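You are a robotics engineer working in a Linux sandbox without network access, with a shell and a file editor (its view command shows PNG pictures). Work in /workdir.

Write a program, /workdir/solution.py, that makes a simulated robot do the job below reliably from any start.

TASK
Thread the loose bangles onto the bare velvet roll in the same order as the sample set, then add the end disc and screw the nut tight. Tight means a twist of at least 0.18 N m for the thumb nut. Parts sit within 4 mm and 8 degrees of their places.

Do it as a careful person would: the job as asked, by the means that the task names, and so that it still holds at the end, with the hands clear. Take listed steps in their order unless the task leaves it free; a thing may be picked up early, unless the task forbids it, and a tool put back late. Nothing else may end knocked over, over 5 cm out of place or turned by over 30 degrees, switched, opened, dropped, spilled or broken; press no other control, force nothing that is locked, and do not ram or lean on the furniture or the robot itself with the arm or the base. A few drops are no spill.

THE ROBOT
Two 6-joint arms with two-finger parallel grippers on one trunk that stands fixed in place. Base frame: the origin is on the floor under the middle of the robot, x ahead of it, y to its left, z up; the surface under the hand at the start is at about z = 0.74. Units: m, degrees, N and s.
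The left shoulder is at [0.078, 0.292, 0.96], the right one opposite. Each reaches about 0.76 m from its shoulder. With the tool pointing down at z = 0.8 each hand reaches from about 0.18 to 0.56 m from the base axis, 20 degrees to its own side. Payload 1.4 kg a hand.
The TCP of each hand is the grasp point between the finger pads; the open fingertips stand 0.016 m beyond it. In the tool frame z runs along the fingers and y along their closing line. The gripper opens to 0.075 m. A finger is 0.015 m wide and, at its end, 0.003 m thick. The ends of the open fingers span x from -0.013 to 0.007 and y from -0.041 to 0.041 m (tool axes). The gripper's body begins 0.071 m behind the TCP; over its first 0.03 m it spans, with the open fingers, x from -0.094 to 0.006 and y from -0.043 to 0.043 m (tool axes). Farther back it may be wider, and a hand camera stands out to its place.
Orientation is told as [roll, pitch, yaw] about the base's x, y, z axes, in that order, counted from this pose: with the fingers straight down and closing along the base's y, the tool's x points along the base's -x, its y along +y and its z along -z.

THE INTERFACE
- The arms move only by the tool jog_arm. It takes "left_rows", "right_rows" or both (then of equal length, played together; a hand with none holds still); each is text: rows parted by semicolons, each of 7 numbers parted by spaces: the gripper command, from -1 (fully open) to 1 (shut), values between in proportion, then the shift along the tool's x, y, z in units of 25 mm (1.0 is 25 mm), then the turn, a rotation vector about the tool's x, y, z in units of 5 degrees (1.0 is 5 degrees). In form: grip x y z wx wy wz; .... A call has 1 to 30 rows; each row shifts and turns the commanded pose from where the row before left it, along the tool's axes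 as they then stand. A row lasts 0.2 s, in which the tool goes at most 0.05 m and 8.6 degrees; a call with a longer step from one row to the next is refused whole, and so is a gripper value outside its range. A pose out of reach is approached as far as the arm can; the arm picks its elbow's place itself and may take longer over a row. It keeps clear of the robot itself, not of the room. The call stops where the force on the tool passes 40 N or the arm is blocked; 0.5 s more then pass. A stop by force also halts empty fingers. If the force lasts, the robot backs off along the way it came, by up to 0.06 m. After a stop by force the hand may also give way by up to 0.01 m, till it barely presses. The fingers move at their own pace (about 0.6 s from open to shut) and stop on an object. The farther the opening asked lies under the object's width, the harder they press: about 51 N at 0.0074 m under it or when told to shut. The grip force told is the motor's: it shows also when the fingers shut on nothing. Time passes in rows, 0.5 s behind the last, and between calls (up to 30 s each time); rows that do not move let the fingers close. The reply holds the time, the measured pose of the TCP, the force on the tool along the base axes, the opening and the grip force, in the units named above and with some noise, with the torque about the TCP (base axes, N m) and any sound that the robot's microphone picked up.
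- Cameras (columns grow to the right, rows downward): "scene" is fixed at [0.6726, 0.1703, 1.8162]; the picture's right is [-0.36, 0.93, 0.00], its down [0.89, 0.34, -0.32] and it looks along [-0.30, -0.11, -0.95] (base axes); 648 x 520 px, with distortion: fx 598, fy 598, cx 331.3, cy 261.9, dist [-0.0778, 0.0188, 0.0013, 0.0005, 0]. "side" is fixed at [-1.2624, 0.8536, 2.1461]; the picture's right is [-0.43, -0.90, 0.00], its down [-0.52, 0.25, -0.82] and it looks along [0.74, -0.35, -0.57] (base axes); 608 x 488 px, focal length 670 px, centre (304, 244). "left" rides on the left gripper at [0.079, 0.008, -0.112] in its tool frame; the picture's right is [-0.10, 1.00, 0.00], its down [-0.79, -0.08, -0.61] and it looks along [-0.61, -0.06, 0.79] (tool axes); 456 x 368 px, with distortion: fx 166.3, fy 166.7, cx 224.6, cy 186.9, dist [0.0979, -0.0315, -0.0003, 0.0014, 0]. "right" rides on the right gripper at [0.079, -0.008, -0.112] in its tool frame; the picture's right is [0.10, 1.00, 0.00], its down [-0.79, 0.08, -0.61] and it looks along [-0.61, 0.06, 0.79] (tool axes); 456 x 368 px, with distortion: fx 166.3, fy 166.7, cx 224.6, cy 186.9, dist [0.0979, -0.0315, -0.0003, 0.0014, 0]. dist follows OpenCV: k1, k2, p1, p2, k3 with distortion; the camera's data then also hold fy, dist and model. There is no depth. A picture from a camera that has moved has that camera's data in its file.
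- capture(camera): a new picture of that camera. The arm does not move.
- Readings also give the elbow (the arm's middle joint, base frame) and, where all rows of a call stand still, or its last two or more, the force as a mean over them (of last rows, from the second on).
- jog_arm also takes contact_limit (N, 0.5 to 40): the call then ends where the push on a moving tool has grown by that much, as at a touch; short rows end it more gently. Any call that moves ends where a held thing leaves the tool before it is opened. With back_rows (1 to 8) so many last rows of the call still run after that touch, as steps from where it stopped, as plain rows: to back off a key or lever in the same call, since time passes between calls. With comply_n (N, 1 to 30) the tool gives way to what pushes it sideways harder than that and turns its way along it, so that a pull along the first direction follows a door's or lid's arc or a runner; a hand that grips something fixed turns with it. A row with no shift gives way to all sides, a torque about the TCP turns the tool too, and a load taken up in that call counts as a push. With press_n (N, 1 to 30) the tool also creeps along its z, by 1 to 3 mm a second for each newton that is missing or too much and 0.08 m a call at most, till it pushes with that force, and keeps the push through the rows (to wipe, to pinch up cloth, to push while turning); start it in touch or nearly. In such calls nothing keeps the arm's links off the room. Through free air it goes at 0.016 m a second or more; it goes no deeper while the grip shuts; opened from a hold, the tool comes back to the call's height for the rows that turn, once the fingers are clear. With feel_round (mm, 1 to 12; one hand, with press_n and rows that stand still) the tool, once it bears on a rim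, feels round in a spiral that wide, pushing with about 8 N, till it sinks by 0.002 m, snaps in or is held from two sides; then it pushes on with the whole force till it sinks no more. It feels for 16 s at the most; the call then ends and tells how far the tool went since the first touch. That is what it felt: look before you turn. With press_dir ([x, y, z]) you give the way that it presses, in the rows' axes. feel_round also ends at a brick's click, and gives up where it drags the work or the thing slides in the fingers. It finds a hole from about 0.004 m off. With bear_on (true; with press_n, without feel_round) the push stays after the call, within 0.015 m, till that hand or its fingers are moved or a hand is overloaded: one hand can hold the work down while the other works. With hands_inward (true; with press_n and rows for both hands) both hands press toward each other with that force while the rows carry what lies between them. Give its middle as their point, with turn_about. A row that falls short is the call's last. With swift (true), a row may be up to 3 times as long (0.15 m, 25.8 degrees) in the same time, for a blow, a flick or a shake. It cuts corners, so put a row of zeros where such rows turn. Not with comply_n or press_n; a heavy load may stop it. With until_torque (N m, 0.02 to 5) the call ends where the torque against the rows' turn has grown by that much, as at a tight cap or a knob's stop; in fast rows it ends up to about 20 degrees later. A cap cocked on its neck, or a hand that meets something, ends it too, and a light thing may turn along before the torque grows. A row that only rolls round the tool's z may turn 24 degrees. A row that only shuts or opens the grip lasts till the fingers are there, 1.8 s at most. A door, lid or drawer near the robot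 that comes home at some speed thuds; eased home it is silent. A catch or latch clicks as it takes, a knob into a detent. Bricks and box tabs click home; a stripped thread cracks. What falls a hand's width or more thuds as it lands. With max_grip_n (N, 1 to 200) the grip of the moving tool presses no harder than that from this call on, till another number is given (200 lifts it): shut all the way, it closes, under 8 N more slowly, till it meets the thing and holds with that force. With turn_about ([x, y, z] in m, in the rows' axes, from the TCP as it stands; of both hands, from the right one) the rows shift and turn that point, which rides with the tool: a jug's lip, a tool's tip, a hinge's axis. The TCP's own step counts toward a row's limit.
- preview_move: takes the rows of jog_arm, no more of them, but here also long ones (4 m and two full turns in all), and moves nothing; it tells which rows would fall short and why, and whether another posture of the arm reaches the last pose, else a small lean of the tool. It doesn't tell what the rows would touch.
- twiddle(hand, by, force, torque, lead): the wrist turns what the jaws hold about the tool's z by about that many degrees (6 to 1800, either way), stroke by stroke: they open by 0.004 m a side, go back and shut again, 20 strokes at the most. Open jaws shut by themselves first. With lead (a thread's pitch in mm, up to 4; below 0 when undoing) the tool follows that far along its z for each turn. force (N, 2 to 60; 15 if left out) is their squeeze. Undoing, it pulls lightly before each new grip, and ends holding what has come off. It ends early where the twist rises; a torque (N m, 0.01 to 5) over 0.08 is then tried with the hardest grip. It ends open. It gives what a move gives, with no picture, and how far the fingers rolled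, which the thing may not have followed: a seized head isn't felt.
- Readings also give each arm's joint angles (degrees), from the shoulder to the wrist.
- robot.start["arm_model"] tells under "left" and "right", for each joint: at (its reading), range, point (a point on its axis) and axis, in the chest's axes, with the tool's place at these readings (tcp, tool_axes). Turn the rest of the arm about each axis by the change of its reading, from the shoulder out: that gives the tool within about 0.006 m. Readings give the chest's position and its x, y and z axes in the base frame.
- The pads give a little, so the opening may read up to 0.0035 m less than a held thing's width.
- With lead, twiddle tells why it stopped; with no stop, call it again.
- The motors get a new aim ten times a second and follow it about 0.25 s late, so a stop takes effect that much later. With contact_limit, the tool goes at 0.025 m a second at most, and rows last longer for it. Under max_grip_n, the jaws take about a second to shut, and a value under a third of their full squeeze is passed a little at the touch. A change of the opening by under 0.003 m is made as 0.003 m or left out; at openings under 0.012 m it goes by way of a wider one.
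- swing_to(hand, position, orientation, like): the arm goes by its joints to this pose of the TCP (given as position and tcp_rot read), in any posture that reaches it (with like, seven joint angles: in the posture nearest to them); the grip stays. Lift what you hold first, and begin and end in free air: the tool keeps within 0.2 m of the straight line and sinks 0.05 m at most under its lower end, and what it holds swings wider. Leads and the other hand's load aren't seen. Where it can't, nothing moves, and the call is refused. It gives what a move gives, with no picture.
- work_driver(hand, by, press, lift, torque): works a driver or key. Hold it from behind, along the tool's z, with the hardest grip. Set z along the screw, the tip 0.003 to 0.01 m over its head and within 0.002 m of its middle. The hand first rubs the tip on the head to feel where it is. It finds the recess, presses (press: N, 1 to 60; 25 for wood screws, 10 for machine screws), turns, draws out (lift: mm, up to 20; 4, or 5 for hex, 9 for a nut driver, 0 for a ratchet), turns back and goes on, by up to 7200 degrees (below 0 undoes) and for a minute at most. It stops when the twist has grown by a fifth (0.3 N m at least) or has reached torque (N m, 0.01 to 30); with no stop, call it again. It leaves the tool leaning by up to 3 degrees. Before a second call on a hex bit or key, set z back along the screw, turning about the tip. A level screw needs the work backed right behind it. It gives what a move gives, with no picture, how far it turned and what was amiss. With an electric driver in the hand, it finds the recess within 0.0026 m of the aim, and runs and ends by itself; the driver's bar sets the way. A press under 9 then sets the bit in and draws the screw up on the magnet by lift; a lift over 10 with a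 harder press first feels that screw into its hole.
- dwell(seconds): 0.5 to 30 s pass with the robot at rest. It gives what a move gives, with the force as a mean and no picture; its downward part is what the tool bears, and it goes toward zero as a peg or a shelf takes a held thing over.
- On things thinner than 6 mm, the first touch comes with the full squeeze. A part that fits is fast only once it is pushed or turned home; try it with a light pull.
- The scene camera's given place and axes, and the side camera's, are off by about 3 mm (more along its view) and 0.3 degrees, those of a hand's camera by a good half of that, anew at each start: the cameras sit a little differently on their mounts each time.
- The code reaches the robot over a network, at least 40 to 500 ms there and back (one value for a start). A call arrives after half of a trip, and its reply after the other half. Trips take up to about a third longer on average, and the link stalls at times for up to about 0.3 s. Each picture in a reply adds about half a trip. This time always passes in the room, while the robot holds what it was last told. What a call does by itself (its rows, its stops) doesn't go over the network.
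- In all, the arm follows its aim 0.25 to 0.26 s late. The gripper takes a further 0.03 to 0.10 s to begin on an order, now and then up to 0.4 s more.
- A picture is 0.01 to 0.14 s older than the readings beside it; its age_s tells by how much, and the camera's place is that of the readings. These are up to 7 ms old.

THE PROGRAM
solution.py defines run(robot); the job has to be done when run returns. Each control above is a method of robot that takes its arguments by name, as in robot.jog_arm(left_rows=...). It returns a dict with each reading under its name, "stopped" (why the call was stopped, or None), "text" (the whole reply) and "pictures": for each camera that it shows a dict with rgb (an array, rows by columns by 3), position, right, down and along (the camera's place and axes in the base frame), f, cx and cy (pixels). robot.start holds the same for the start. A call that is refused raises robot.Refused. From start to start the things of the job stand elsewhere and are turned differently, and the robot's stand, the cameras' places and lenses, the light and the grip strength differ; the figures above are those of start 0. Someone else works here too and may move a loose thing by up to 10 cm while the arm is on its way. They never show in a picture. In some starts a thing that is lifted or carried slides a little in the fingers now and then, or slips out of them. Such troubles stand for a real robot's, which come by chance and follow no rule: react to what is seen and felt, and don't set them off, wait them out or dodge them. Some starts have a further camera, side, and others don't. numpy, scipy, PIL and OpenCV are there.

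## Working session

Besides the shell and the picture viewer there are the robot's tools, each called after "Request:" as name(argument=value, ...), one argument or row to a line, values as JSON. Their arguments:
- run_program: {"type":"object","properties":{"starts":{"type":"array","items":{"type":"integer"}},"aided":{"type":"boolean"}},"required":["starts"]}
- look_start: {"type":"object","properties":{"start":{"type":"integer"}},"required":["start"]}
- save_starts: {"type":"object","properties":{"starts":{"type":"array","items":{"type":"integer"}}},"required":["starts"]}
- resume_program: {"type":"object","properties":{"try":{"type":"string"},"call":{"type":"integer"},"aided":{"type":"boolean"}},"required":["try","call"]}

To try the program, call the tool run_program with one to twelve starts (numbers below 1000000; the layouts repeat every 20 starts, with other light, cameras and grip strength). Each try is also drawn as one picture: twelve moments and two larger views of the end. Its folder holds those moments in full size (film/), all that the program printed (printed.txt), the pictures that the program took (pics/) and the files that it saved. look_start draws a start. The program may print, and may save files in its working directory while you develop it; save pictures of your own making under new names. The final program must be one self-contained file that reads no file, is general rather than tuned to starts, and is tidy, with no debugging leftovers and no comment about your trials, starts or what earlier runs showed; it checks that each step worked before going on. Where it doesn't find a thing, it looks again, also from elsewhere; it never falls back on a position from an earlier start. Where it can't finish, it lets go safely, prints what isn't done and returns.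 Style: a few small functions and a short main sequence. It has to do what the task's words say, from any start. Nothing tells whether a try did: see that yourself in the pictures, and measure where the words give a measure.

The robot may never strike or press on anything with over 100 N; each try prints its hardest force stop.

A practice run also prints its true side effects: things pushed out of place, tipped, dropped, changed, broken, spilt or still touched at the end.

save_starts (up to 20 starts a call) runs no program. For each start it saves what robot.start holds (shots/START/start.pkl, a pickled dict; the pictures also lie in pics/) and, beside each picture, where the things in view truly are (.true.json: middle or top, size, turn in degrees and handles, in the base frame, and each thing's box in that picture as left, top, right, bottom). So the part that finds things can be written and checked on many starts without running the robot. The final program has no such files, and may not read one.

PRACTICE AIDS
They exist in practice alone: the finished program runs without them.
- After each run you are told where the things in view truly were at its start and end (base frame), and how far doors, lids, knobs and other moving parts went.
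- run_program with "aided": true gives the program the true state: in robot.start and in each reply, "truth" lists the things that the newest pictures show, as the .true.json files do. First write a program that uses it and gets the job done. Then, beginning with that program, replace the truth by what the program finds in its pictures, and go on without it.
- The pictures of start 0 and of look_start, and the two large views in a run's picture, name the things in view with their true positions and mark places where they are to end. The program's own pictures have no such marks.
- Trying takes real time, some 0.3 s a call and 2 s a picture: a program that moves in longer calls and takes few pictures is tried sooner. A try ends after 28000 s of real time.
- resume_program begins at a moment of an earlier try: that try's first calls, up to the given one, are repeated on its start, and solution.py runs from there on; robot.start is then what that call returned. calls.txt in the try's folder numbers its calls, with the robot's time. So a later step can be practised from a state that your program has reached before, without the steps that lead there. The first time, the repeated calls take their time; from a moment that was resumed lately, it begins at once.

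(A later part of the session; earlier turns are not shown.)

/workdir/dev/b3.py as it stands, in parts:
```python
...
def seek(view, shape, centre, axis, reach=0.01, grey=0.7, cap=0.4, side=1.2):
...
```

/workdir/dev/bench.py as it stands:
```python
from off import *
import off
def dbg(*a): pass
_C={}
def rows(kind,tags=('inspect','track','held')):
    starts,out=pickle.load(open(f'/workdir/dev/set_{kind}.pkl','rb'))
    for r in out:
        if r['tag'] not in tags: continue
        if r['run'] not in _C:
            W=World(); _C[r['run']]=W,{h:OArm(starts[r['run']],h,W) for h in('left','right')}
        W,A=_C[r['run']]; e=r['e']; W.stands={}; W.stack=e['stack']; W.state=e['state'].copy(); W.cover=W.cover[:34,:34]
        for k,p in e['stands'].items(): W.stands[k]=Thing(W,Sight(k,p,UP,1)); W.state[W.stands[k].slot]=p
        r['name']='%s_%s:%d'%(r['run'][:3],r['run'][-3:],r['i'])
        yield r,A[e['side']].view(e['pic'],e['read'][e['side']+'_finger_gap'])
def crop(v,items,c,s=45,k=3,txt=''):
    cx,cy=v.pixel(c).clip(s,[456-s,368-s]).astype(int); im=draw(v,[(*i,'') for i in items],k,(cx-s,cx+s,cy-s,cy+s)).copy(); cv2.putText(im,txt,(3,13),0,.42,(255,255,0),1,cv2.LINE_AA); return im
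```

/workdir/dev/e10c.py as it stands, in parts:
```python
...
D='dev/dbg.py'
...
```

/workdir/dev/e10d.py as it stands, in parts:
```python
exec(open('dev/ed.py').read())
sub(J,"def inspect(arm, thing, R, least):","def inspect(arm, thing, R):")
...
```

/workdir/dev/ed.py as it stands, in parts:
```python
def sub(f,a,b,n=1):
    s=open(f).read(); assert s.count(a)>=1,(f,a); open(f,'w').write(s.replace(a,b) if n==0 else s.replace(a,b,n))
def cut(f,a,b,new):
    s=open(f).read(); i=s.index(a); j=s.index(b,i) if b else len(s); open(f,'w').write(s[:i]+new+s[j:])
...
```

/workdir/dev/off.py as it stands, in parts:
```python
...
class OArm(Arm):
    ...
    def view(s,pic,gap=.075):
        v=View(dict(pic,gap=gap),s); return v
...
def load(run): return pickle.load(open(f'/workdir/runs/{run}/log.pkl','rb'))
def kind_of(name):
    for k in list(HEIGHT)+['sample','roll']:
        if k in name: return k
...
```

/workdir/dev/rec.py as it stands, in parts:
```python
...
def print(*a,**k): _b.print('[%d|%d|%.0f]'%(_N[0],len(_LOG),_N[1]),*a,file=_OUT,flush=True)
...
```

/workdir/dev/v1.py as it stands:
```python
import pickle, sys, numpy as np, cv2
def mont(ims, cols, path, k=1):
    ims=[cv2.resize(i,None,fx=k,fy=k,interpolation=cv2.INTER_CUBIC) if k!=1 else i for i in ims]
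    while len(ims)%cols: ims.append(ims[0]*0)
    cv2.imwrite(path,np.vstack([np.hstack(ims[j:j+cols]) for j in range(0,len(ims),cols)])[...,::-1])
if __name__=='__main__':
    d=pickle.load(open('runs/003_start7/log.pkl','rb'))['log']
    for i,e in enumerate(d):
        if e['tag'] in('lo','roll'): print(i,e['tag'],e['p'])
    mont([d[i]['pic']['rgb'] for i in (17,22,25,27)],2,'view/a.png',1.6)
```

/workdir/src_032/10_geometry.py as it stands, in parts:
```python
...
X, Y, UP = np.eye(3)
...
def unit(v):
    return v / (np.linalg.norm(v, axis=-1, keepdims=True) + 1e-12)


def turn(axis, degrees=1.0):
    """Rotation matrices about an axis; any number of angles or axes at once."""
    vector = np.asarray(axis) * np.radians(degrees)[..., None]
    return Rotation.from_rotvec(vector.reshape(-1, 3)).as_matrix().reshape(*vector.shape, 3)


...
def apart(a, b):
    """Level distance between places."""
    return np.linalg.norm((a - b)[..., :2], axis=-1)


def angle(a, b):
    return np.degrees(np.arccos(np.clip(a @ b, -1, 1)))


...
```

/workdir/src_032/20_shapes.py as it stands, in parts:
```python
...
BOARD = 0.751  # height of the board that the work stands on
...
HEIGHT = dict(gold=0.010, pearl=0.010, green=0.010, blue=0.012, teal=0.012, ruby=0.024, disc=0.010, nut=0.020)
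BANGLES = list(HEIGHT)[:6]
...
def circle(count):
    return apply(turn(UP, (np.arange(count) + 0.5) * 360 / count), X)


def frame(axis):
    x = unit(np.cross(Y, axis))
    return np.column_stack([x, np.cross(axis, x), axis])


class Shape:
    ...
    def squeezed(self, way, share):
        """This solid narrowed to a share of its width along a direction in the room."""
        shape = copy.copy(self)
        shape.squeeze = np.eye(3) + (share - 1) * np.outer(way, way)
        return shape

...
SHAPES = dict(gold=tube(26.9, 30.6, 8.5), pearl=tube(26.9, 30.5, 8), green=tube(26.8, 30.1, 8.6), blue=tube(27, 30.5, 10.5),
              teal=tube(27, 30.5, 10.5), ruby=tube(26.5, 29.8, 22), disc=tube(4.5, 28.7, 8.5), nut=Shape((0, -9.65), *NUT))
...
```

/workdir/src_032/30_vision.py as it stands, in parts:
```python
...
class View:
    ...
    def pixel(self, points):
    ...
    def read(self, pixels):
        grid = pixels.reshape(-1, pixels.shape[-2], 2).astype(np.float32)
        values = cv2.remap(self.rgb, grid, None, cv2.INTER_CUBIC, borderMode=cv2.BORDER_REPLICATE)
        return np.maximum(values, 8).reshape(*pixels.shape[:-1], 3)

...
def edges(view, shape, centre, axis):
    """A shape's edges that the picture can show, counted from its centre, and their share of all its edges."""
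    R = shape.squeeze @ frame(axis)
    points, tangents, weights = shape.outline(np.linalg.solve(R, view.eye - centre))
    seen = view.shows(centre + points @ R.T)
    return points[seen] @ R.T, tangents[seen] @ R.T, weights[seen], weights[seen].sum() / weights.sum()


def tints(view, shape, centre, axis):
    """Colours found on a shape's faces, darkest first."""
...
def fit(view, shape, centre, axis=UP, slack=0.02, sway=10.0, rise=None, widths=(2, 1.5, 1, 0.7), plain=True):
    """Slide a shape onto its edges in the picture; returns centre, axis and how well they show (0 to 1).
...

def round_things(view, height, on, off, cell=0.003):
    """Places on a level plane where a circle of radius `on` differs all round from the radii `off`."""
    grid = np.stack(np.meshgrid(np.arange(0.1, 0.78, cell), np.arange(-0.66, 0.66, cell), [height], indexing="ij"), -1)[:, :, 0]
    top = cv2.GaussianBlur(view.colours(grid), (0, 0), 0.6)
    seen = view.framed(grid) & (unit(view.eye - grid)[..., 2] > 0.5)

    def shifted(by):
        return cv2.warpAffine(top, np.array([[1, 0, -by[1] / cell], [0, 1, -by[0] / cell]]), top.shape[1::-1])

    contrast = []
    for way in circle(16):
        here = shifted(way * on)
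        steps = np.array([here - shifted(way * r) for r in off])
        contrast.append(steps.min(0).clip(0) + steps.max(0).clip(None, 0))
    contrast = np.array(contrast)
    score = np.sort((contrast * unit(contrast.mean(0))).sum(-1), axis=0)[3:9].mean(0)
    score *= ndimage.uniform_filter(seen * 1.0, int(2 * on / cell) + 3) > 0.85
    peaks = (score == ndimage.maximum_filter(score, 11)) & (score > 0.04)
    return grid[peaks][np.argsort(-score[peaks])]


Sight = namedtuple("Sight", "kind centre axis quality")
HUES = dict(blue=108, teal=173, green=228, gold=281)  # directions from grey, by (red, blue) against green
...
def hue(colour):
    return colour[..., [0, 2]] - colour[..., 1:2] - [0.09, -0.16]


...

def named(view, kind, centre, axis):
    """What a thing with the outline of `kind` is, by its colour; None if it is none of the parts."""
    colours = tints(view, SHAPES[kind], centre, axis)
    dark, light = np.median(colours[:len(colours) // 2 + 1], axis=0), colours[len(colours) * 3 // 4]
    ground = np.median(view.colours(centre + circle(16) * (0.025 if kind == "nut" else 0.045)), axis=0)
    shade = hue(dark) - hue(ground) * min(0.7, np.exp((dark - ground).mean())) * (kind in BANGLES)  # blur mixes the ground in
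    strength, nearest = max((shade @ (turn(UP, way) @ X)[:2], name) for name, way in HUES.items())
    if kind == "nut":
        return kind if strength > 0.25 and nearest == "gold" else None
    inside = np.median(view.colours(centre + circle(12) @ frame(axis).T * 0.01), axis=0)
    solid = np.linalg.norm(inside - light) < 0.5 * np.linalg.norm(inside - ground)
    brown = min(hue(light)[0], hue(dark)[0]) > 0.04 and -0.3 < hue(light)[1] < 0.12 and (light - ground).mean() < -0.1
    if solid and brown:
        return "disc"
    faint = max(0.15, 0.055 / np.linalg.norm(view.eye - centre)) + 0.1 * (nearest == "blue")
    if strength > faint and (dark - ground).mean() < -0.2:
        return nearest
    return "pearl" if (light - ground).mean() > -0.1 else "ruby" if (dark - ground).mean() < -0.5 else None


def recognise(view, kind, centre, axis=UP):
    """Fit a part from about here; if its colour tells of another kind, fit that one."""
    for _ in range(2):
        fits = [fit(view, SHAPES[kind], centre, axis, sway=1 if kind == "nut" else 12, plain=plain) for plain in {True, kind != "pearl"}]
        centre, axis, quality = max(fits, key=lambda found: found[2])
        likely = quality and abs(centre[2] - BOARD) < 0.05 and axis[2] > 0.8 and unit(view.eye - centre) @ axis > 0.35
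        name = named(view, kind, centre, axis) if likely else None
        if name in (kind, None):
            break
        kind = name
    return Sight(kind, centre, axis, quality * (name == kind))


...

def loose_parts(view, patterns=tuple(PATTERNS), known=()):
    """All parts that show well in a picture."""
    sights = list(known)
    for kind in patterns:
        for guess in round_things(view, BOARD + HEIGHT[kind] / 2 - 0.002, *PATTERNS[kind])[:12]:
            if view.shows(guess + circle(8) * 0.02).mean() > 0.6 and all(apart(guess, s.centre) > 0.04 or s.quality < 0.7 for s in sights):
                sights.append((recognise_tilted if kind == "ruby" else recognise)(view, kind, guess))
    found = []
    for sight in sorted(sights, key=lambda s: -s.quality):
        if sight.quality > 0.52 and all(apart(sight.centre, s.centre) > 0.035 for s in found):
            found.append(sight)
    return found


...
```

```bash
cd /workdir; cat dev/ed.py; cat > /tmp/e.py <<'E'
exec(open('dev/ed.py').read())
sub(V,'''def round_things(view''','''def seek(view, shape, centre, axis):
    """The place near here at which a shape's contours all lead to the same colour; shadows and highlights count little."""
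    local, tangents, weights, _ = edges(view, shape, centre, axis)
    points, tangents = centre + local[weights == 1][::2], tangents[weights == 1][::2]
    if len(points) < 5:
        return centre
    shifts = np.array(list(itertools.product(np.arange(-0.01, 0.0101, 0.001), repeat=2))) @ [X, Y]
    pixels = view.pixel(points + shifts[:, None])
    across = unit(view.pixel(points + 1e-4 * tangents) - view.pixel(points))[:, ::-1] * [1.2, -1.2]
    steps = np.log(view.read(pixels + across) / view.read(pixels - across)) @ (np.eye(3) - 0.25)
    steps /= np.linalg.norm(steps, axis=-1, keepdims=True) + 0.2
    return centre + shifts[np.linalg.norm(steps.mean(1), axis=-1).argmax()]


def fit_near(view, shape, centre, axis, sway, slack=0.005, plain=True):
    """Fit a part that may be up to a centimetre from here."""
    starts = (centre, (2, 1.5, 1, 0.7)), (seek(view, shape, centre, axis), (1.5, 1, 0.7))
    return max((fit(view, shape, start, axis, slack, sway, widths=widths, plain=plain) for start, widths in starts), key=lambda found: found[2])


def round_things(view''')
cut(V,'def recognise(view','def loose_parts','''def recognise(view, kind, centre, axis=UP, sway=12, fitter=fit):
    """Fit a part from about here; if its colour tells of another kind, fit that one."""
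    for _ in range(2):
        fits = [fitter(view, SHAPES[kind], centre, axis, slack=0.02, sway=min(sway, 1) if kind == "nut" else sway, plain=plain)
                for plain in {True, kind != "pearl"}]
        centre, axis, quality = max(fits, key=lambda found: found[2])
        likely = quality and abs(centre[2] - BOARD) < 0.05 and axis[2] > 0.8 and unit(view.eye - centre) @ axis > 0.35
        name = named(view, kind, centre, axis) if likely else None
        if name in (kind, None):
            break
        kind = name
    return Sight(kind, centre, axis, quality * (name == kind))


def recognise_tilted(view, kind, centre, fitter=fit):
    """The best fit of a part that may lie flat or aslant; from straight above, its shadow can make it look aslant."""
    flat = recognise(view, kind, centre, UP, 0.3, fitter)
    margin = np.interp(angle(unit(view.eye - centre), UP), [25, 40], [0.14, 0.05])
    tilted = [recognise(view, kind, centre, axis, 12, fitter) for axis in [UP, *unit(UP + 0.3 * circle(5))] if kind != "nut"]
    return max([flat, *tilted], key=lambda sight: sight.quality + margin * (sight is flat))


''')
E
python3 /tmp/e.py; cat > dev/b8.py <<'E'
from bench import *
from collections import defaultdict
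for kind in sys.argv[1:]:
    M=defaultdict(Counter); t0=time.time(); k=0; bad=[]
    R=[(r,v) for r,v in rows(kind,('inspect',)) if r['true'][2]<.8 and r['tilt']<30]
    for n,(r,v) in enumerate(R):
        if kind in('blue','green','teal') and n%3: continue
        g=r['true']+np.random.default_rng(n).normal(0,.002,3); k+=1
        for want in {kind,'gold','ruby','pearl'}:
            s=recognise_tilted(v,want,g,fit_near); name=s.kind if s.quality>.45 else None; M[want][name]+=1
            if name not in(kind,None) or want==kind and (name is None or abs(angle(s.axis,UP)-r['tilt'])>6 or np.linalg.norm(s.centre-r['true'])>.007): bad.append('%s %s>%s q%.2f t%.0f/%d d%.0f'%(r['name'],want,s.kind,s.quality,angle(s.axis,UP),r['tilt'],np.linalg.norm(s.centre-r['true'])*1000))
    print(kind,k,{w:dict(c) for w,c in M.items()},'%.0fs'%(time.time()-t0)); print('    ','; '.join(bad))
E
(python3 dev/b8.py gold disc green nut > /tmp/o1 & python3 dev/b8.py teal ruby pearl blue > /tmp/o2; wait); cat /tmp/o1 /tmp/o2
```

```text
def sub(f,a,b,n=1):
    s=open(f).read(); assert s.count(a)>=1,(f,a); open(f,'w').write(s.replace(a,b) if n==0 else s.replace(a,b,n))
def cut(f,a,b,new):
    s=open(f).read(); i=s.index(a); j=s.index(b,i) if b else len(s); open(f,'w').write(s[:i]+new+s[j:])
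G,S,V,W,A,J=['/workdir/src/'+n+'.py' for n in('10_geometry','20_shapes','30_vision','40_world','50_arm','60_job')]
gold 81 {'ruby': {None: 4, 'ruby': 13, 'gold': 64}, 'pearl': {None: 5, 'ruby': 8, 'gold': 68}, 'gold': {None: 4, 'ruby': 6, 'gold': 71}} 119s
     030_601:18 gold>gold q0.35 t0/0 d3; 030_601:21 gold>pearl q0.39 t0/0 d1; 030_601:23 ruby>ruby q0.47 t0/0 d4; 030_601:23 pearl>ruby q0.52 t2/0 d4; 030_601:23 gold>ruby q0.47 t0/0 d4; 030_601:28 gold>gold q0.49 t29/0 d6; 030_601:29 gold>gold q0.50 t0/0 d9; 030_601:53 gold>gold q0.38 t0/0 d1; 031_711:112 gold>ruby q0.54 t0/0 d9; 032_801:18 ruby>ruby q0.52 t0/0 d2; 032_801:18 pearl>ruby q0.52 t0/0 d2; 032_801:18 gold>gold q0.66 t31/0 d5; 032_801:185 ruby>ruby q0.56 t0/0 d3; 032_801:185 pearl>ruby q0.57 t0/0 d3; 032_801:185 gold>ruby q0.57 t0/0 d3; 032_801:202 ruby>ruby q0.57 t0/0 d2; 032_801:202 pearl>ruby q0.58 t0/0 d2; 032_801:202 gold>gold q0.69 t30/0 d5; 032_801:203 ruby>ruby q0.58 t0/0 d2; 032_801:203 pearl>ruby q0.58 t0/0 d2; 032_801:203 gold>ruby q0.58 t0/0 d2; 032_801:221 ruby>ruby q0.63 t0/0 d1; 032_801:221 pearl>ruby q0.64 t0/0 d2; 032_801:242 ruby>ruby q0.64 t0/0 d1; 032_801:260 ruby>ruby q0.67 t0/0 d2; 032_801:260 gold>gold q0.62 t30/0 d3; 032_801:277 ruby>ruby q0.63 t0/0 d3; 032_801:277 gold>gold q0.69 t29/0 d4; 032_801:294 ruby>ruby q0.61 t0/0 d2; 032_801:294 pearl>ruby q0.63 t0/0 d2; 032_801:294 gold>gold q0.65 t31/0 d4; 032_801:312 ruby>ruby q0.65 t0/0 d2; 032_801:312 gold>ruby q0.54 t0/0 d3; 032_801:329 ruby>ruby q0.65 t0/0 d2; 032_804:198 ruby>ruby q0.51 t0/0 d6; 032_804:198 pearl>ruby q0.47 t0/0 d7; 032_804:198 gold>ruby q0.48 t0/0 d7; 032_805:203 gold>gold q0.44 t0/0 d1
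disc 14 {'ruby': {'disc': 14}, 'disc': {'disc': 14}, 'pearl': {'disc': 14}, 'gold': {'disc': 14}} 26s
     
green 19 {'ruby': {'green': 17, 'ruby': 2}, 'green': {'green': 19}, 'pearl': {'green': 19}, 'gold': {'green': 19}} 36s
     032_801:107 ruby>ruby q0.61 t0/0 d3; 032_801:126 ruby>ruby q0.62 t0/0 d4
nut 15 {'ruby': {None: 15}, 'pearl': {None: 15}, 'gold': {None: 15}, 'nut': {'nut': 15}} 26s
     
teal 20 {'ruby': {'teal': 19, 'ruby': 1}, 'teal': {'teal': 20}, 'pearl': {'teal': 20}, 'gold': {'teal': 20}} 41s
     032_808:141 ruby>ruby q0.67 t0/0 d2
ruby 24 {'pearl': {None: 2, 'ruby': 22}, 'gold': {None: 1, 'ruby': 22, 'disc': 1}, 'ruby': {None: 4, 'ruby': 19, 'pearl': 1}} 33s
     030_601:237 ruby>ruby q0.37 t0/20 d3; 030_608:215 ruby>pearl q0.54 t14/16 d13; 032_800:83 ruby>ruby q0.43 t0/20 d5; 032_800:85 gold>disc q0.50 t14/20 d5; 032_801:89 ruby>ruby q0.44 t0/21 d5; 032_806:107 ruby>ruby q0.48 t0/16 d8; 032_810:83 ruby>pearl q0.40 t0/0 d14; 032_810:100 ruby>ruby q0.68 t1/0 d11
pearl 51 {'ruby': {'pearl': 49, 'ruby': 2}, 'pearl': {'pearl': 51}, 'gold': {'pearl': 51}} 92s
     031_709:16 ruby>ruby q0.62 t7/0 d32; 031_709:16 pearl>pearl q0.57 t1/0 d18; 032_808:128 ruby>ruby q0.65 t7/0 d30
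blue 14 {'ruby': {'blue': 14}, 'pearl': {'blue': 14}, 'gold': {'blue': 14}, 'blue': {'blue': 14}} 26s
     
```

```bash
cd /workdir; cat > dev/b9.py <<'E'
from bench import *
np.set_printoptions(precision=2)
def feats(v,kind,c,ax):
    colours=tints(v,SHAPES[kind],c,ax); dark=np.median(colours[:len(colours)//2+1],axis=0); ground=np.median(v.colours(c+circle(16)*.045),axis=0)
    light=np.median(colours[len(colours)//2:],axis=0)
    out=[]
    for col in(dark,light):
        shade=hue(col)-hue(ground)*min(.7,np.exp((col-ground).mean())); st,nm=max((shade@(turn(UP,w)@X)[:2],n) for n,w in HUES.items()); out+=[st,list(HUES).index(nm)]
    h=hue(colours); red=((h[:,0]>.55)&(h[:,1]>-.15)).mean()
    return out+[red,dark.mean(),(dark-ground).mean()]
res=[]
for kind in sys.argv[1:]:
    for n,(r,v) in enumerate(rows(kind,('inspect','track') if kind=='ruby' else ('inspect',))):
        if r['true'][2]>.8 or r['tilt']>30: continue
        for want in {kind,'ruby','gold'}:
            axs=[UP] if r['tilt']<4 else [UP,*unit(UP+.3*circle(5))]
            c,ax,q=max((fit_near(v,SHAPES[want],r['true'],a,12 if r['tilt']>3 else .3) for a in axs),key=lambda f:f[2])
            if q>.45: res.append((kind,want,r['name'],q,named(v,want,c,ax),feats(v,want,c,ax),angle(unit(v.eye-c),ax)))
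pickle.dump(res,open(f'/tmp/f_{sys.argv[1]}.pkl','wb'))
E
(python3 dev/b9.py gold green blue & python3 dev/b9.py ruby teal pearl; wait); cat > /tmp/p.py <<'E'
import pickle,numpy as np
np.set_printoptions(precision=2,suppress=True,linewidth=200)
R=pickle.load(open('/tmp/f_gold.pkl','rb'))+pickle.load(open('/tmp/f_ruby.pkl','rb'))
for kind in 'ruby gold green teal blue pearl'.split():
  for want in sorted({kind,'ruby','gold'}):
    F=np.array([r[5] for r in R if r[0]==kind and r[1]==want])
    if len(F): print(kind,want,len(F),'dark',np.percentile(F[:,0],[0,10,50,100]),'light',np.percentile(F[:,2],[0,10,50,90,100]),np.bincount(F[:,3].astype(int),minlength=4),'red',np.percentile(F[:,4],[0,10,50,100]))
for r in R:
    if r[4]=='ruby' and r[0]!='ruby' or r[0]=='ruby' and r[1]=='ruby' and r[5][4]<.03: print(*r[:3],np.array([r[3],*r[5],r[6]]))
E
python3 /tmp/p.py
```

```text
ruby gold 76 dark [0.   0.06 0.17 0.33] light [-0.01  0.05  0.16  0.26  0.35] [67  7  0  2] red [0.   0.   0.   0.14]
ruby ruby 82 dark [0.   0.03 0.17 0.35] light [-0.01  0.05  0.14  0.27  0.38] [75  0  0  7] red [0.   0.03 0.06 0.28]
gold gold 76 dark [0.05 0.21 0.6  0.94] light [0.4  0.53 0.62 0.72 0.76] [ 0  0  0 76] red [0. 0. 0. 0.]
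gold ruby 71 dark [0.21 0.3  0.5  0.7 ] light [0.   0.03 0.34 0.56 0.75] [ 0  0  2 69] red [0. 0. 0. 0.]
green gold 55 dark [0.3  0.66 1.17 1.42] light [0.64 0.76 0.9  1.02 1.09] [ 0  0 55  0] red [0. 0. 0. 0.]
green green 55 dark [0.34 0.67 1.22 1.39] light [0.64 0.78 0.93 1.03 1.1 ] [ 0  0 55  0] red [0. 0. 0. 0.]
green ruby 49 dark [0.17 0.42 0.86 1.27] light [0.04 0.06 0.2  0.78 0.89] [ 3 15 31  0] red [0. 0. 0. 0.]
teal gold 60 dark [0.46 0.56 1.19 1.56] light [0.7  0.84 1.05 1.21 1.29] [ 0 60  0  0] red [0. 0. 0. 0.]
teal ruby 59 dark [0.25 0.37 0.65 0.98] light [0.23 0.31 0.54 0.86 1.08] [ 1 58  0  0] red [0. 0. 0. 0.]
teal teal 60 dark [0.33 0.54 1.18 1.53] light [0.7  0.79 0.96 1.11 1.17] [ 0 60  0  0] red [0. 0. 0. 0.]
blue blue 40 dark [0.48 0.67 0.93 1.24] light [0.7  0.84 0.96 1.04 1.1 ] [40  0  0  0] red [0. 0. 0. 0.]
blue gold 40 dark [0.5  0.71 0.95 1.28] light [0.83 0.89 0.98 1.08 1.15] [40  0  0  0] red [0. 0. 0. 0.]
blue ruby 40 dark [0.27 0.46 0.64 0.96] light [0.35 0.4  0.61 0.87 0.92] [40  0  0  0] red [0. 0. 0. 0.]
pearl gold 51 dark [0.01 0.07 0.11 0.31] light [0.03 0.05 0.09 0.2  0.26] [33 18  0  0] red [0. 0. 0. 0.]
pearl pearl 51 dark [0.04 0.07 0.12 0.31] light [0.03 0.05 0.09 0.21 0.27] [29 22  0  0] red [0. 0. 0. 0.]
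pearl ruby 21 dark [0.02 0.03 0.06 0.12] light [0.04 0.05 0.08 0.2  0.26] [16  5  0  0] red [0. 0. 0. 0.]
gold ruby 030_601:23 [ 0.47  0.23  3.    0.64  3.    0.    3.03 -0.79 44.52]
gold gold 030_601:23 [ 0.58  0.28  3.    0.73  3.    0.    2.94 -0.93 46.09]
gold ruby 030_613:93 [ 0.46  0.31  3.    0.49  3.    0.    3.36 -0.93 36.97]
gold ruby 032_801:18 [ 0.51  0.21  3.    0.48  3.    0.    3.04 -0.91 18.  ]
gold gold 032_801:18 [ 0.59  0.22  3.    0.59  3.    0.    2.81 -1.17 18.59]
gold ruby 032_801:185 [ 0.57  0.26  3.    0.45  3.    0.    3.14 -0.85 17.66]
gold gold 032_801:185 [ 0.59  0.17  3.    0.57  3.    0.    2.81 -1.22 18.24]
gold gold 032_801:202 [ 0.58  0.26  3.    0.6   3.    0.    2.89 -1.2  18.33]
gold ruby 032_801:203 [ 0.58  0.21  3.    0.53  3.    0.    3.05 -0.94 16.31]
gold gold 032_801:203 [ 0.62  0.14  3.    0.56  3.    0.    2.82 -1.19 16.88]
gold gold 032_801:221 [ 0.64  0.22  3.    0.56  3.    0.    2.79 -1.23 18.67]
gold gold 032_801:242 [ 0.65  0.17  3.    0.52  3.    0.    2.8  -1.23 18.26]
gold gold 032_801:260 [ 0.65  0.05  3.    0.58  3.    0.    2.72 -1.43 18.88]
gold gold 032_801:277 [ 0.64  0.25  3.    0.64  3.    0.    2.82 -1.27 18.56]
gold gold 032_801:294 [ 0.61  0.2   3.    0.56  3.    0.    2.85 -1.23 18.52]
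gold ruby 032_801:312 [ 0.54  0.28  3.    0.48  3.    0.    3.25 -0.77 18.07]
gold gold 032_801:312 [ 0.65  0.13  3.    0.53  3.    0.    2.8  -1.3  18.71]
gold gold 032_801:329 [ 0.65  0.2   3.    0.57  3.    0.    2.84 -1.18 18.46]
gold ruby 032_802:18 [ 0.47  0.3   3.    0.64  3.    0.    3.6  -0.79 35.19]
gold ruby 032_804:198 [ 0.47  0.21  3.    0.34  3.    0.    3.33 -0.83 51.28]
gold gold 032_804:198 [ 0.57  0.19  3.    0.71  3.    0.    2.87 -1.24 53.07]
green ruby 032_801:107 [ 0.61  0.23  2.    0.82  2.    0.    2.72 -1.24 17.56]
green ruby 032_801:108 [ 0.64  0.2   2.    0.87  2.    0.    2.67 -1.25 17.62]
green ruby 032_801:109 [ 0.64  0.24  2.    0.85  2.    0.    2.71 -1.26 17.67]
green ruby 032_801:126 [ 0.63  0.17  2.    0.89  2.    0.    2.71 -1.28 17.23]
blue ruby 032_801:139 [ 0.69  0.37  0.    0.77  0.    0.    2.63 -1.39 17.49]
blue ruby 032_805:69 [ 0.5   0.27  0.    0.46  0.    0.    3.15 -1.03 48.53]
ruby ruby 030_614:112 [ 0.61  0.19  2.    0.13  0.    0.03  3.59 -0.88 53.95]
ruby ruby 031_713:113 [ 0.62  0.14  0.    0.14  0.    0.02  4.03 -0.73 36.54]
ruby ruby 031_713:114 [ 0.59  0.18  0.    0.14  0.    0.02  4.09 -0.79 39.01]
ruby ruby 032_801:89 [ 0.5   0.11  0.    0.14  0.    0.02  3.58 -0.84  9.98]
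ruby ruby 032_802:89 [ 0.6   0.22  0.    0.26  0.    0.02  3.78 -0.84 39.28]
ruby ruby 032_802:90 [ 0.61  0.23  1.    0.27  0.    0.02  3.77 -0.76 38.67]
ruby ruby 032_804:115 [ 0.59  0.09  0.    0.13  0.    0.    3.81 -0.71 38.34]
ruby ruby 032_804:116 [ 0.58  0.03  0.    0.1   0.    0.02  3.78 -0.76 40.11]
teal ruby 031_700:16 [ 0.56  0.25  1.    0.54  1.    0.    3.61 -1.1  37.21]
teal ruby 032_800:31 [ 0.55  0.29  1.    0.4   1.    0.    3.49 -1.07 37.21]
teal ruby 032_808:141 [ 0.67  0.26  1.    0.77  1.    0.    2.81 -1.28 12.2 ]
```

```bash
cd /workdir; cat > /tmp/e.py <<'E'
exec(open('dev/ed.py').read())
cut(V,'def named(view','def recognise(view','''def tinge(colour, ground, blur):
    """How strongly a colour tends to one of the plain hues, and to which; `blur` is how much of the ground may be mixed in."""
    shade = hue(colour) - hue(ground) * min(blur, np.exp((colour - ground).mean()))
    return max((shade @ (turn(UP, way) @ X)[:2], name) for name, way in HUES.items())


def named(view, kind, centre, axis):
    """What a thing with the outline of `kind` is, by its colour; None if it is none of the parts."""
    colours, far = tints(view, SHAPES[kind], centre, axis), np.linalg.norm(view.eye - centre)
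    dark, light = np.median(colours[:len(colours) // 2 + 1], axis=0), np.median(colours[len(colours) // 2:], axis=0)
    ground = np.median(view.colours(centre + circle(16) * (0.025 if kind == "nut" else 0.045)), axis=0)
    if kind == "nut":
        strength, nearest = tinge(dark, ground, 0)
        return kind if strength > 0.25 and nearest == "gold" else None
    inside = np.median(view.colours(centre + circle(12) @ frame(axis).T * 0.01), axis=0)
    solid = np.linalg.norm(inside - light) < 0.5 * np.linalg.norm(inside - ground)
    brown = min(hue(light)[0], hue(dark)[0]) > 0.04 and -0.3 < hue(light)[1] < 0.12 and (light - ground).mean() < -0.1
    if solid and brown:
        return "disc"
    for colour, faint in ((dark, max(0.15, 0.055 / far)), (light, 0.42)):
        strength, nearest = tinge(colour, ground, 0.7 * (kind in BANGLES))
        if strength > faint + 0.1 * (nearest == "blue") and (dark - ground).mean() < -0.2:
            return nearest
    stones = far > 0.22 or kind != "ruby" or (hue(colours) > [0.5, -0.15]).all(1).any()
    return "pearl" if (light - ground).mean() > -0.1 else "ruby" if (dark - ground).mean() < -0.5 and stones else None


''')
E
python3 /tmp/e.py; (python3 dev/b8.py gold disc green nut > /tmp/o1 & python3 dev/b8.py teal ruby pearl blue > /tmp/o2; wait); cat /tmp/o1 /tmp/o2; cat dev/t10.py
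```

```text
gold 81 {'gold': {None: 4, 'gold': 77}, 'pearl': {None: 5, 'gold': 76}, 'ruby': {None: 5, 'gold': 72, 'ruby': 2, 'disc': 2}} 112s
     030_601:18 gold>gold q0.35 t0/0 d3; 030_601:21 gold>pearl q0.39 t0/0 d1; 030_601:28 gold>gold q0.49 t29/0 d6; 030_601:29 gold>gold q0.50 t0/0 d9; 030_601:53 gold>gold q0.38 t0/0 d1; 032_803:18 ruby>ruby q0.60 t0/0 d10; 032_804:198 ruby>disc q0.56 t5/0 d4; 032_805:203 gold>gold q0.44 t0/0 d1; 032_811:18 ruby>ruby q0.57 t0/0 d11; 032_811:195 ruby>disc q0.52 t5/0 d13
disc 14 {'disc': {'disc': 14}, 'gold': {'disc': 14}, 'pearl': {'disc': 14}, 'ruby': {'disc': 14}} 25s
     
green 19 {'gold': {'green': 19}, 'pearl': {'green': 19}, 'ruby': {'green': 19}, 'green': {'green': 19}} 36s
     
nut 15 {'gold': {None: 15}, 'pearl': {None: 15}, 'ruby': {None: 15}, 'nut': {'nut': 15}} 27s
     
teal 20 {'gold': {'teal': 20}, 'pearl': {'teal': 20}, 'ruby': {'teal': 20}, 'teal': {'teal': 20}} 37s
     
ruby 24 {'gold': {None: 1, 'ruby': 23}, 'ruby': {None: 3, 'ruby': 20, 'pearl': 1}, 'pearl': {None: 2, 'ruby': 22}} 31s
     030_601:237 ruby>ruby q0.37 t0/20 d3; 030_608:215 ruby>pearl q0.54 t14/16 d13; 032_800:83 ruby>ruby q0.43 t0/20 d5; 032_801:89 ruby>ruby q0.50 t14/21 d3; 032_806:107 ruby>ruby q0.48 t0/16 d8; 032_810:83 ruby>pearl q0.40 t0/0 d14; 032_810:100 ruby>ruby q0.68 t1/0 d11
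pearl 51 {'gold': {'pearl': 51}, 'pearl': {'pearl': 51}, 'ruby': {'pearl': 49, 'ruby': 2}} 88s
     031_709:16 pearl>pearl q0.53 t9/0 d22; 031_709:16 ruby>ruby q0.62 t7/0 d32; 032_808:128 ruby>ruby q0.65 t7/0 d30
blue 14 {'blue': {'blue': 14}, 'gold': {'blue': 14}, 'ruby': {'blue': 14}, 'pearl': {'blue': 14}} 27s
     
"""survey check on logged tours: t10.py RUN..."""
from off import *
exec(open('/workdir/src/60_job.py').read())
def dbg(*a): pass
for run in sys.argv[1:]:
    D,W,A=setup(run); t0=time.time()
    shots=[(dict(e['pic'],gap=.075),A[e['side']]) for e in D['log'][:16]]
    calibrate(W,shots); map_stands(W,shots); map_parts(W,shots)
    T=truths({str(t['centre']):t for e in D['log'][:16] for t in e['truth']}.values()); U=[]
    for k,c,t in T:
        if not any(k==k2 and apart(c,c2)<.01 for k2,c2,_ in U): U.append((k,c,t))
    s=''; things=list(W.things)+list(W.stands.values())
    off=np.median([min(things,key=lambda t:apart(t.place,c)).place-c for k,c,_ in U],axis=0)
    for k,c,_ in U:
        t=min(things,key=lambda t:apart(t.place,c+off))
        if apart(t.place,c+off)>.03: s+=' MISSING %s(%.2f,%.2f)'%(k,*c[:2])
        else:
            things.remove(t) if len(things)>1 else None
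            if t.kind!=k: s+=' %s as %s'%(k,t.kind)
            elif k in('pearl','ruby'): s+=' %s:%.2f/%.2f'%(k[0],t.votes[k],sum(t.votes.values())-t.votes[k])
    print(run,len(U),len(W.things),(off*1000).round(),s,'extra',[(t.kind,t.place[:2].round(2)) for t in things[1:]],'%.0fs'%(time.time()-t0),flush=True)
```

```bash
cd /workdir; cat > dev/b10.py <<'E'
from bench import *
np.set_printoptions(precision=2)
for kind in sys.argv[1:]:
    F=[]; E=[]; Q=[]
    for n,(r,v) in enumerate(rows(kind)):
        e=r['e']
        if r['tag']=='held':
            F.append((e['read'][e['side']+'_finger_force'],e['read'][e['side']+'_finger_gap']*1000,r['sight'][3]))
        elif r['tag']=='inspect' and len(E)<14:
            g=r['true']+v.tool[1][:,1]*[1,1,0]*.065*(-1)**n
            s=recognise_tilted(v,kind,g,fit_near)
            E.append(s.quality*(s.kind==kind)*(apart(s.centre,g)<.015)); Q.append(fit_near(v,SHAPES[kind],g,UP,5)[2])
    F=np.array(F); ok=F[:,2]>.5
    print(kind,'force held',np.percentile(F[ok,0],[0,2,10,50,90]),'low q',[tuple(x) for x in F[F[:,2]<.36].round(2).tolist()][:6],'\n    empty q',np.sort(E)[::-1][:6],np.sort(Q)[::-1][:6])
E
(python3 dev/b10.py gold disc green nut > /tmp/o1 & python3 dev/b10.py teal ruby pearl blue > /tmp/o2; wait); cat /tmp/o1 /tmp/o2
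```

```text
gold force held [1.1  1.44 1.8  3.2  4.9 ] low q [] 
    empty q [0. 0. 0. 0. 0. 0.] [0.3  0.3  0.29 0.22 0.19 0.19]
disc force held [16.1  16.7  17.   25.35 32.43] low q [] 
    empty q [0.21 0.   0.   0.   0.   0.  ] [0.19 0.19 0.17 0.16 0.16 0.14]
green force held [0.3  0.58 0.9  1.4  1.92] low q [(0.1, 58.6, 0.29)] 
    empty q [0. 0. 0. 0. 0. 0.] [0.23 0.22 0.19 0.18 0.16 0.14]
nut force held [22.9  23.37 25.12 31.6  46.32] low q [] 
    empty q [0.42 0.   0.   0.   0.   0.  ] [0.42 0.4  0.25 0.2  0.17 0.17]
teal force held [0.3 0.5 0.9 1.4 1.9] low q [(0.0, 57.7, 0.34)] 
    empty q [0.24 0.   0.   0.   0.   0.  ] [0.25 0.23 0.2  0.17 0.16 0.15]
ruby force held [0.6  1.06 1.5  2.3  2.91] low q [] 
    empty q [0. 0. 0. 0. 0. 0.] [0.24 0.18 0.17 0.16 0.16 0.14]
pearl force held [0.8 0.9 1.2 2.  3.2] low q [(0.1, 58.0, 0.28)] 
    empty q [0.23 0.21 0.19 0.19 0.17 0.17] [0.18 0.18 0.18 0.16 0.16 0.14]
blue force held [0.3 0.4 0.7 1.4 2.2] low q [(0.1, 57.7, 0.27)] 
    empty q [0. 0. 0. 0. 0. 0.] [0.32 0.21 0.19 0.19 0.19 0.15]
```

```bash
cd /workdir; cat > dev/s5.py <<'E'
"""parts that lay tilted >30 deg off the roll; and what followed slips"""
from off import *
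import os
for d in sorted(sum([glob.glob(f'/workdir/runs/{p}*') for p in sys.argv[1:]],[])):
    try: D=load(os.path.basename(d))
    except Exception: continue
    seen={}
    for i,e in enumerate(D['log']):
        for t in e['truth'] or []:
            k=kind_of(t['name'])
            if k in HEIGHT and t['tilt']>30 and t['centre'][2]<.8: seen.setdefault((k,round(t['tilt'],-1)),[]).append((i,t['centre']))
    s=' '.join('%s/%d n%d@%d %s'%(*k,len(v),v[0][0],v[-1][1]) for k,v in seen.items() if len(v)>2)
    lost=sum('not in the fingers' in l for l in open(d+'/out.txt')); thud=sum('thud' in l for l in open(d+'/out.txt'))
    if s or lost: print(d[-12:],'lost',lost,'thud',thud,s)
E
python3 dev/s5.py 025 026 027 028 029 030 031 032
```

```text
025_start300 lost 3 thud 0 
029_start525 lost 5 thud 1 
029_start526 lost 2 thud 2 pearl/180 n114@89 [0.344, 0.051, 0.756]
029_start527 lost 3 thud 0 pearl/160 n23@68 [0.528, -0.24, 0.765] pearl/180 n213@91 [0.526, -0.242, 0.756]
029_start528 lost 3 thud 0 
029_start530 lost 2 thud 2 
029_start535 lost 3 thud 1 
030_start601 lost 1 thud 1 
030_start604 lost 2 thud 2 
030_start607 lost 2 thud 1 
030_start608 lost 2 thud 0 
030_start613 lost 2 thud 0 
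031_start701 lost 3 thud 1 
031_start702 lost 1 thud 0 
032_start802 lost 2 thud 2 
032_start806 lost 2 thud 0 blue/90 n176@70 [0.229, 0.023, 0.781]
032_start807 lost 2 thud 2 
032_start809 lost 1 thud 1 
```

```bash
cd /workdir; for s in 803 810; do grep -e stroke -e dry -e tight runs/032_start$s/out.txt | sed -e "s/^\[[0-9]*|\([0-9]*\)|[0-9]*\]//" | awk 'NR<3 || NR%5==0 {print} {a[NR]=$0} END {for(i=NR-5;i<=NR;i++) print a[i]}' | cut -c1-175; done; for s in 800 802 804 807 808 809 811; do grep -e stroke -e dry  runs/032_start$s/out.txt | tail -4 | head -3| sed -e "s/^\[[0-9]*|\([0-9]*\)|[0-9]*\]/$s/" -e 's/| off.*rise/rise/' -e 's/stroke q[0-9.]*//'| cut -c1-175; done
```

```text
 strokes 10.214 right 9 28.0
 stroke q0.63 z0.940 -123 roll [0.527, -0.066]  -89/0 tw   4   3   2   2   0   2  -1   2   3 | off -0.4 -1.1 -9.2 max 2.3 f +0.8 +0.2 0 max 5.1 
 stroke q0.58 z0.940 -123 roll [0.527, -0.066]  -89/0 tw  -2   4   7   5   8  10   7   7   7 | off -0.7 +1.3 -2.7 max 2.3 f -1.4 -0.6 6 max 5.8 rise 0.00
 stroke q0.64 z0.939  143 roll [0.528, -0.066]  -90/0 tw  -3   6   5   5   4   6   5   6   8 | off -0.2 +1.2 -3.1 max 2.6 f -1.1 +0.0 6 max 5.7 rise 0.02
 stroke q0.63 z0.937   53 roll [0.529, -0.066]  -90/0 tw  -3   4   5   5   5   4   9   6   2 | off -0.3 +1.5 -2.3 max 2.3 f -0.1 +0.3 5 max 2.8 rise 0.04
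 stroke q0.66 z0.936  -36 roll [0.53, -0.066]  -91/0 tw   3   8   8   6   6   1   3   6   3 | off -0.4 +1.8 -1.6 max 3.0 f +0.3 +0.4 5 max 3.5 rise 0.04
 stroke q0.68 z0.934 -126 roll [0.532, -0.068]  -94/0 tw  -3   4   4   3   5   4   7   6  -2 | off -0.2 +1.6 -2.6 max 3.8 f -0.0 +0.1 4 max 2.7 rise 0.01
 tight after 6.1 turns
 stroke q0.70 z0.934  144 roll [0.532, -0.068]  -94/0 tw  -1   6   1   6   6   5   3   2   1 | off -0.2 +1.6 -3.6 max 2.5 f -0.2 +0.2 3 max 1.5 rise 0.03
 stroke q0.69 z0.933  -36 roll [0.532, -0.068]  -94/0 tw  -2   5   8   2   0   4  12  33 | off -0.1 +1.4 -3.6 max 2.7 f -0.7 +0.2 3 max 3.1 rise 0.28
 stroke q0.69 z0.933 -113 roll [0.534, -0.071] -101/0 tw   3  23   9  27  23 | off +1.0 +3.1 -1.1 max 5.3 f +0.4 +0.5 3 max 2.5 rise 0.23
 tight after 6.1 turns
 stroke q0.67 z0.933 -134 roll [0.538, -0.073] -118/0
 The set is threaded and the nut is tight.
 strokes 10.69 right 10 32.0
 stroke q0.60 z0.940  -21 roll [0.525, -0.075]  -90/0 tw   5   1   5   1   1   3   1   1   5   5 | off +0.4 -1.6 -8.8 max 2.2 f +1.1 -0.2 0 max 4.2 
 stroke q0.61 z0.940  -21 roll [0.525, -0.075]  -90/0 tw   3   9   6   8   6   3   1   3   4   9 | off +0.0 +3.0 -1.2 max 4.1 f -0.8 -0.2 7 max 4.6 rise 0.00
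 stroke q0.59 z0.938  154 roll [0.526, -0.074]  -91/0 tw   2   3   3   4   4   9   3   2   2   2 | off +0.3 +3.1 -4.4 max 4.3 f -0.6 -0.6 6 max 3.2 rise 0.05
 stroke q0.62 z0.937   82 roll [0.527, -0.073]  -92/0 tw   5   7   1   8   1   5   7   3   5   7 | off -0.4 +4.0 -3.9 max 4.7 f -1.0 -1.1 6 max 3.5 rise 0.04
 stroke q0.65 z0.935  141 roll [0.527, -0.072]  -95/0 tw  -3   6   5   5   4   8   6   5   5   3 | off +1.3 +4.7 -2.1 max 6.3 f -0.4 -1.5 6 max 3.1 rise 0.04
 stroke q0.70 z0.933   43 roll [0.527, -0.075] -113/0 tw   0   9   1  26  33 | off -1.1 -0.1 -4.5 max 3.3 f +0.4 +0.2 6 max 2.7 rise 0.29
 stroke q0.68 z0.933  149 roll [0.525, -0.071]  -97/0 tw  -4   5   2   5   6   3   5   4   2   2 | off +2.0 +5.5 -4.4 max 7.5 f -0.2 -1.0 5 max 5.0 rise 0.02
 stroke q0.69 z0.933   43 roll [0.524, -0.071]  -98/0 tw  -2   5   1   8  14  30  26 | off -0.8 -0.1 -2.5 max 3.3 f +0.7 +0.5 6 max 4.0 rise 0.25
 stroke q0.70 z0.933   43 roll [0.527, -0.075] -113/0 tw   0   9   1  26  33 | off -1.1 -0.1 -4.5 max 3.3 f +0.4 +0.2 6 max 2.7 rise 0.29
 tight after 5.7 turns
 stroke q0.70 z0.933  -65 roll [0.526, -0.08] -130/0
 The set is threaded and the nut is tight.
800  z0.933  -36 roll [0.374, 0.025]  -91/0 tw   2   8  13  37 rise 0.34
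800  z0.933  -36 roll [0.374, 0.026]  -91/0 tw  -1  30   9  -6   6  -1   4   8   6   1 rise 0.26
800  z0.933  -60 roll [0.374, 0.026]  -91/0 tw   6  40 rise 0.36
802  z0.933 -120 roll [0.386, 0.028]   85/0 tw   0   2   2   8   8   5   6   3   8  18 rise 0.14
802  z0.933 -120 roll [0.388, 0.025]   76/0 tw  -2  31 rise 0.29
802  z0.933  134 roll [0.389, 0.026]   74/0 tw   2  26  35 rise 0.33
804  z0.933 -161 roll [0.373, 0.076]  -92/0 tw   6   8   4   8   4   3  10   2  10  13 rise 0.08
804  z0.933   91 roll [0.373, 0.076]  -92/0 tw  -6  22  39 rise 0.35
804  z0.933   91 roll [0.375, 0.076]  -96/0 tw   5  16  32 rise 0.28
807  z0.934 -121 roll [0.49, -0.162]  150/0 tw   5   5   3   5   6   4   6   8   4   2 rise 0.05
807  z0.934 -121 roll [0.489, -0.161]  149/0 tw  -4   4   8   4   5   7   5  20  23 rise 0.19
807  z0.933   43 roll [0.488, -0.162]  147/0 tw  -2  20  42 rise 0.37
808  z0.934  -74 roll [0.385, 0.128]    5/0 tw   2   2   9   3   8   4   2   9  11  25 rise 0.20
808  z0.933   79 roll [0.385, 0.128]    4/0 tw  -3  24  31 rise 0.24
808  z0.933   73 roll [0.384, 0.127]    3/0 tw   0  30 rise 0.27
809  z0.934   38 roll [0.423, -0.022]  -91/0 tw   0   5  -1   7   7   6   5   8   3  10 rise 0.06
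809  z0.933 -176 roll [0.423, -0.022]  -91/0 tw   7   3   7   7   6   1   6   5  24  28 rise 0.23
809  z0.933   82 roll [0.423, -0.023]  -92/0 tw   7  41 rise 0.36
811  z0.934  104 roll [0.383, -0.067] -141/0 tw   1   6   2  -6   3   2   9   5   1   7 rise 0.05
811  z0.933 -106 roll [0.383, -0.067] -141/0 tw   4  19  10  28  33 rise 0.30
811  z0.933 -128 roll [0.382, -0.067] -145/0 tw  -2  10  32 rise 0.27
```

```bash
cd /workdir; cat > dev/b11.py <<'E'
from bench import *
for kind in sys.argv[1:]:
    n=0; s=''
    for r,v in rows(kind,('held',)):
        _,c,ax,q=r['sight']
        if q>=.6: continue
        n+=1; R=v.tool[1]; shape=SHAPES[kind].squeezed(R[:,1],min(1,v.gap/.062) if kind in BANGLES else 1)
        F=[fit_near(v,shape,c,turn(R[:,1],t)@ax,3 if kind!='nut' else .5) for t in([0] if kind=='nut' else [0,-15,15])]
        c2,a2,q2=max(F,key=lambda f:f[2]-.05*(f is not F[0]))
        if np.linalg.norm(c2-c)>.002 or angle(ax,a2)>4: s+=' %s q%.2f>%.2f e%.0f>%.0f t%.0f>%.0f/%d;'%(r['name'][2:],q,q2,np.linalg.norm(c-r['true'])*1e3,np.linalg.norm(c2-r['true'])*1e3,angle(ax,UP),angle(a2,UP),r['tilt'])
    print(kind,n,s)
E
(python3 dev/b11.py gold disc green nut > /tmp/o1 & python3 dev/b11.py teal ruby pearl blue > /tmp/o2; wait); cat /tmp/o1 /tmp/o2
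```

```text
gold 16  0_601:101 q0.58>0.69 e6>1 t3>8/9; 0_601:107 q0.58>0.65 e3>2 t4>7/7; 0_613:58 q0.52>0.50 e5>3 t22>18/18; 0_613:168 q0.52>0.71 e6>4 t5>9/12; 1_716:21 q0.59>0.64 e5>8 t4>5/1; 1_716:25 q0.59>0.65 e8>6 t3>3/2; 1_716:27 q0.59>0.60 e10>7 t3>2/2;
disc 0 
green 2  0_604:250 q0.59>0.77 e5>3 t20>15/13; 1_701:114 q0.29>0.38 e34>33 t22>4/0;
nut 12  2_805:255 q0.52>0.60 e21>26 t2>2/1; 2_805:260 q0.47>0.75 e8>3 t1>1/1; 2_805:261 q0.51>0.76 e9>4 t1>1/1; 2_805:262 q0.55>0.76 e9>4 t0>0/1; 2_805:263 q0.53>0.71 e9>4 t3>3/0; 2_805:266 q0.51>0.48 e11>12 t4>4/0; 2_805:267 q0.49>0.48 e12>13 t3>3/0; 2_805:268 q0.45>0.49 e13>13 t3>3/0;
teal 1  2_807:197 q0.34>0.40 e29>29 t23>8/0;
ruby 17  2_800:89 q0.53>0.66 e2>6 t20>20/20; 2_803:109 q0.54>0.63 e4>2 t1>1/2; 2_810:109 q0.55>0.57 e3>3 t2>4/1;
pearl 99  0_613:232 q0.55>0.58 e15>19 t2>1/7; 0_613:234 q0.53>0.58 e18>26 t1>3/9; 0_613:236 q0.59>0.58 e7>4 t8>7/8; 0_613:254 q0.53>0.46 e14>20 t7>6/4; 0_613:256 q0.60>0.59 e6>4 t11>10/11; 0_614:169 q0.59>0.59 e6>7 t1>1/2; 0_616:155 q0.37>0.46 e5>3 t15>23/20; 1_700:126 q0.51>0.53 e6>5 t3>3/1; 1_702:78 q0.56>0.61 e3>3 t5>5/5; 2_802:142 q0.28>0.35 e28>29 t29>43/0;
blue 1  2_806:71 q0.27>0.23 e27>30 t7>6/89;
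```

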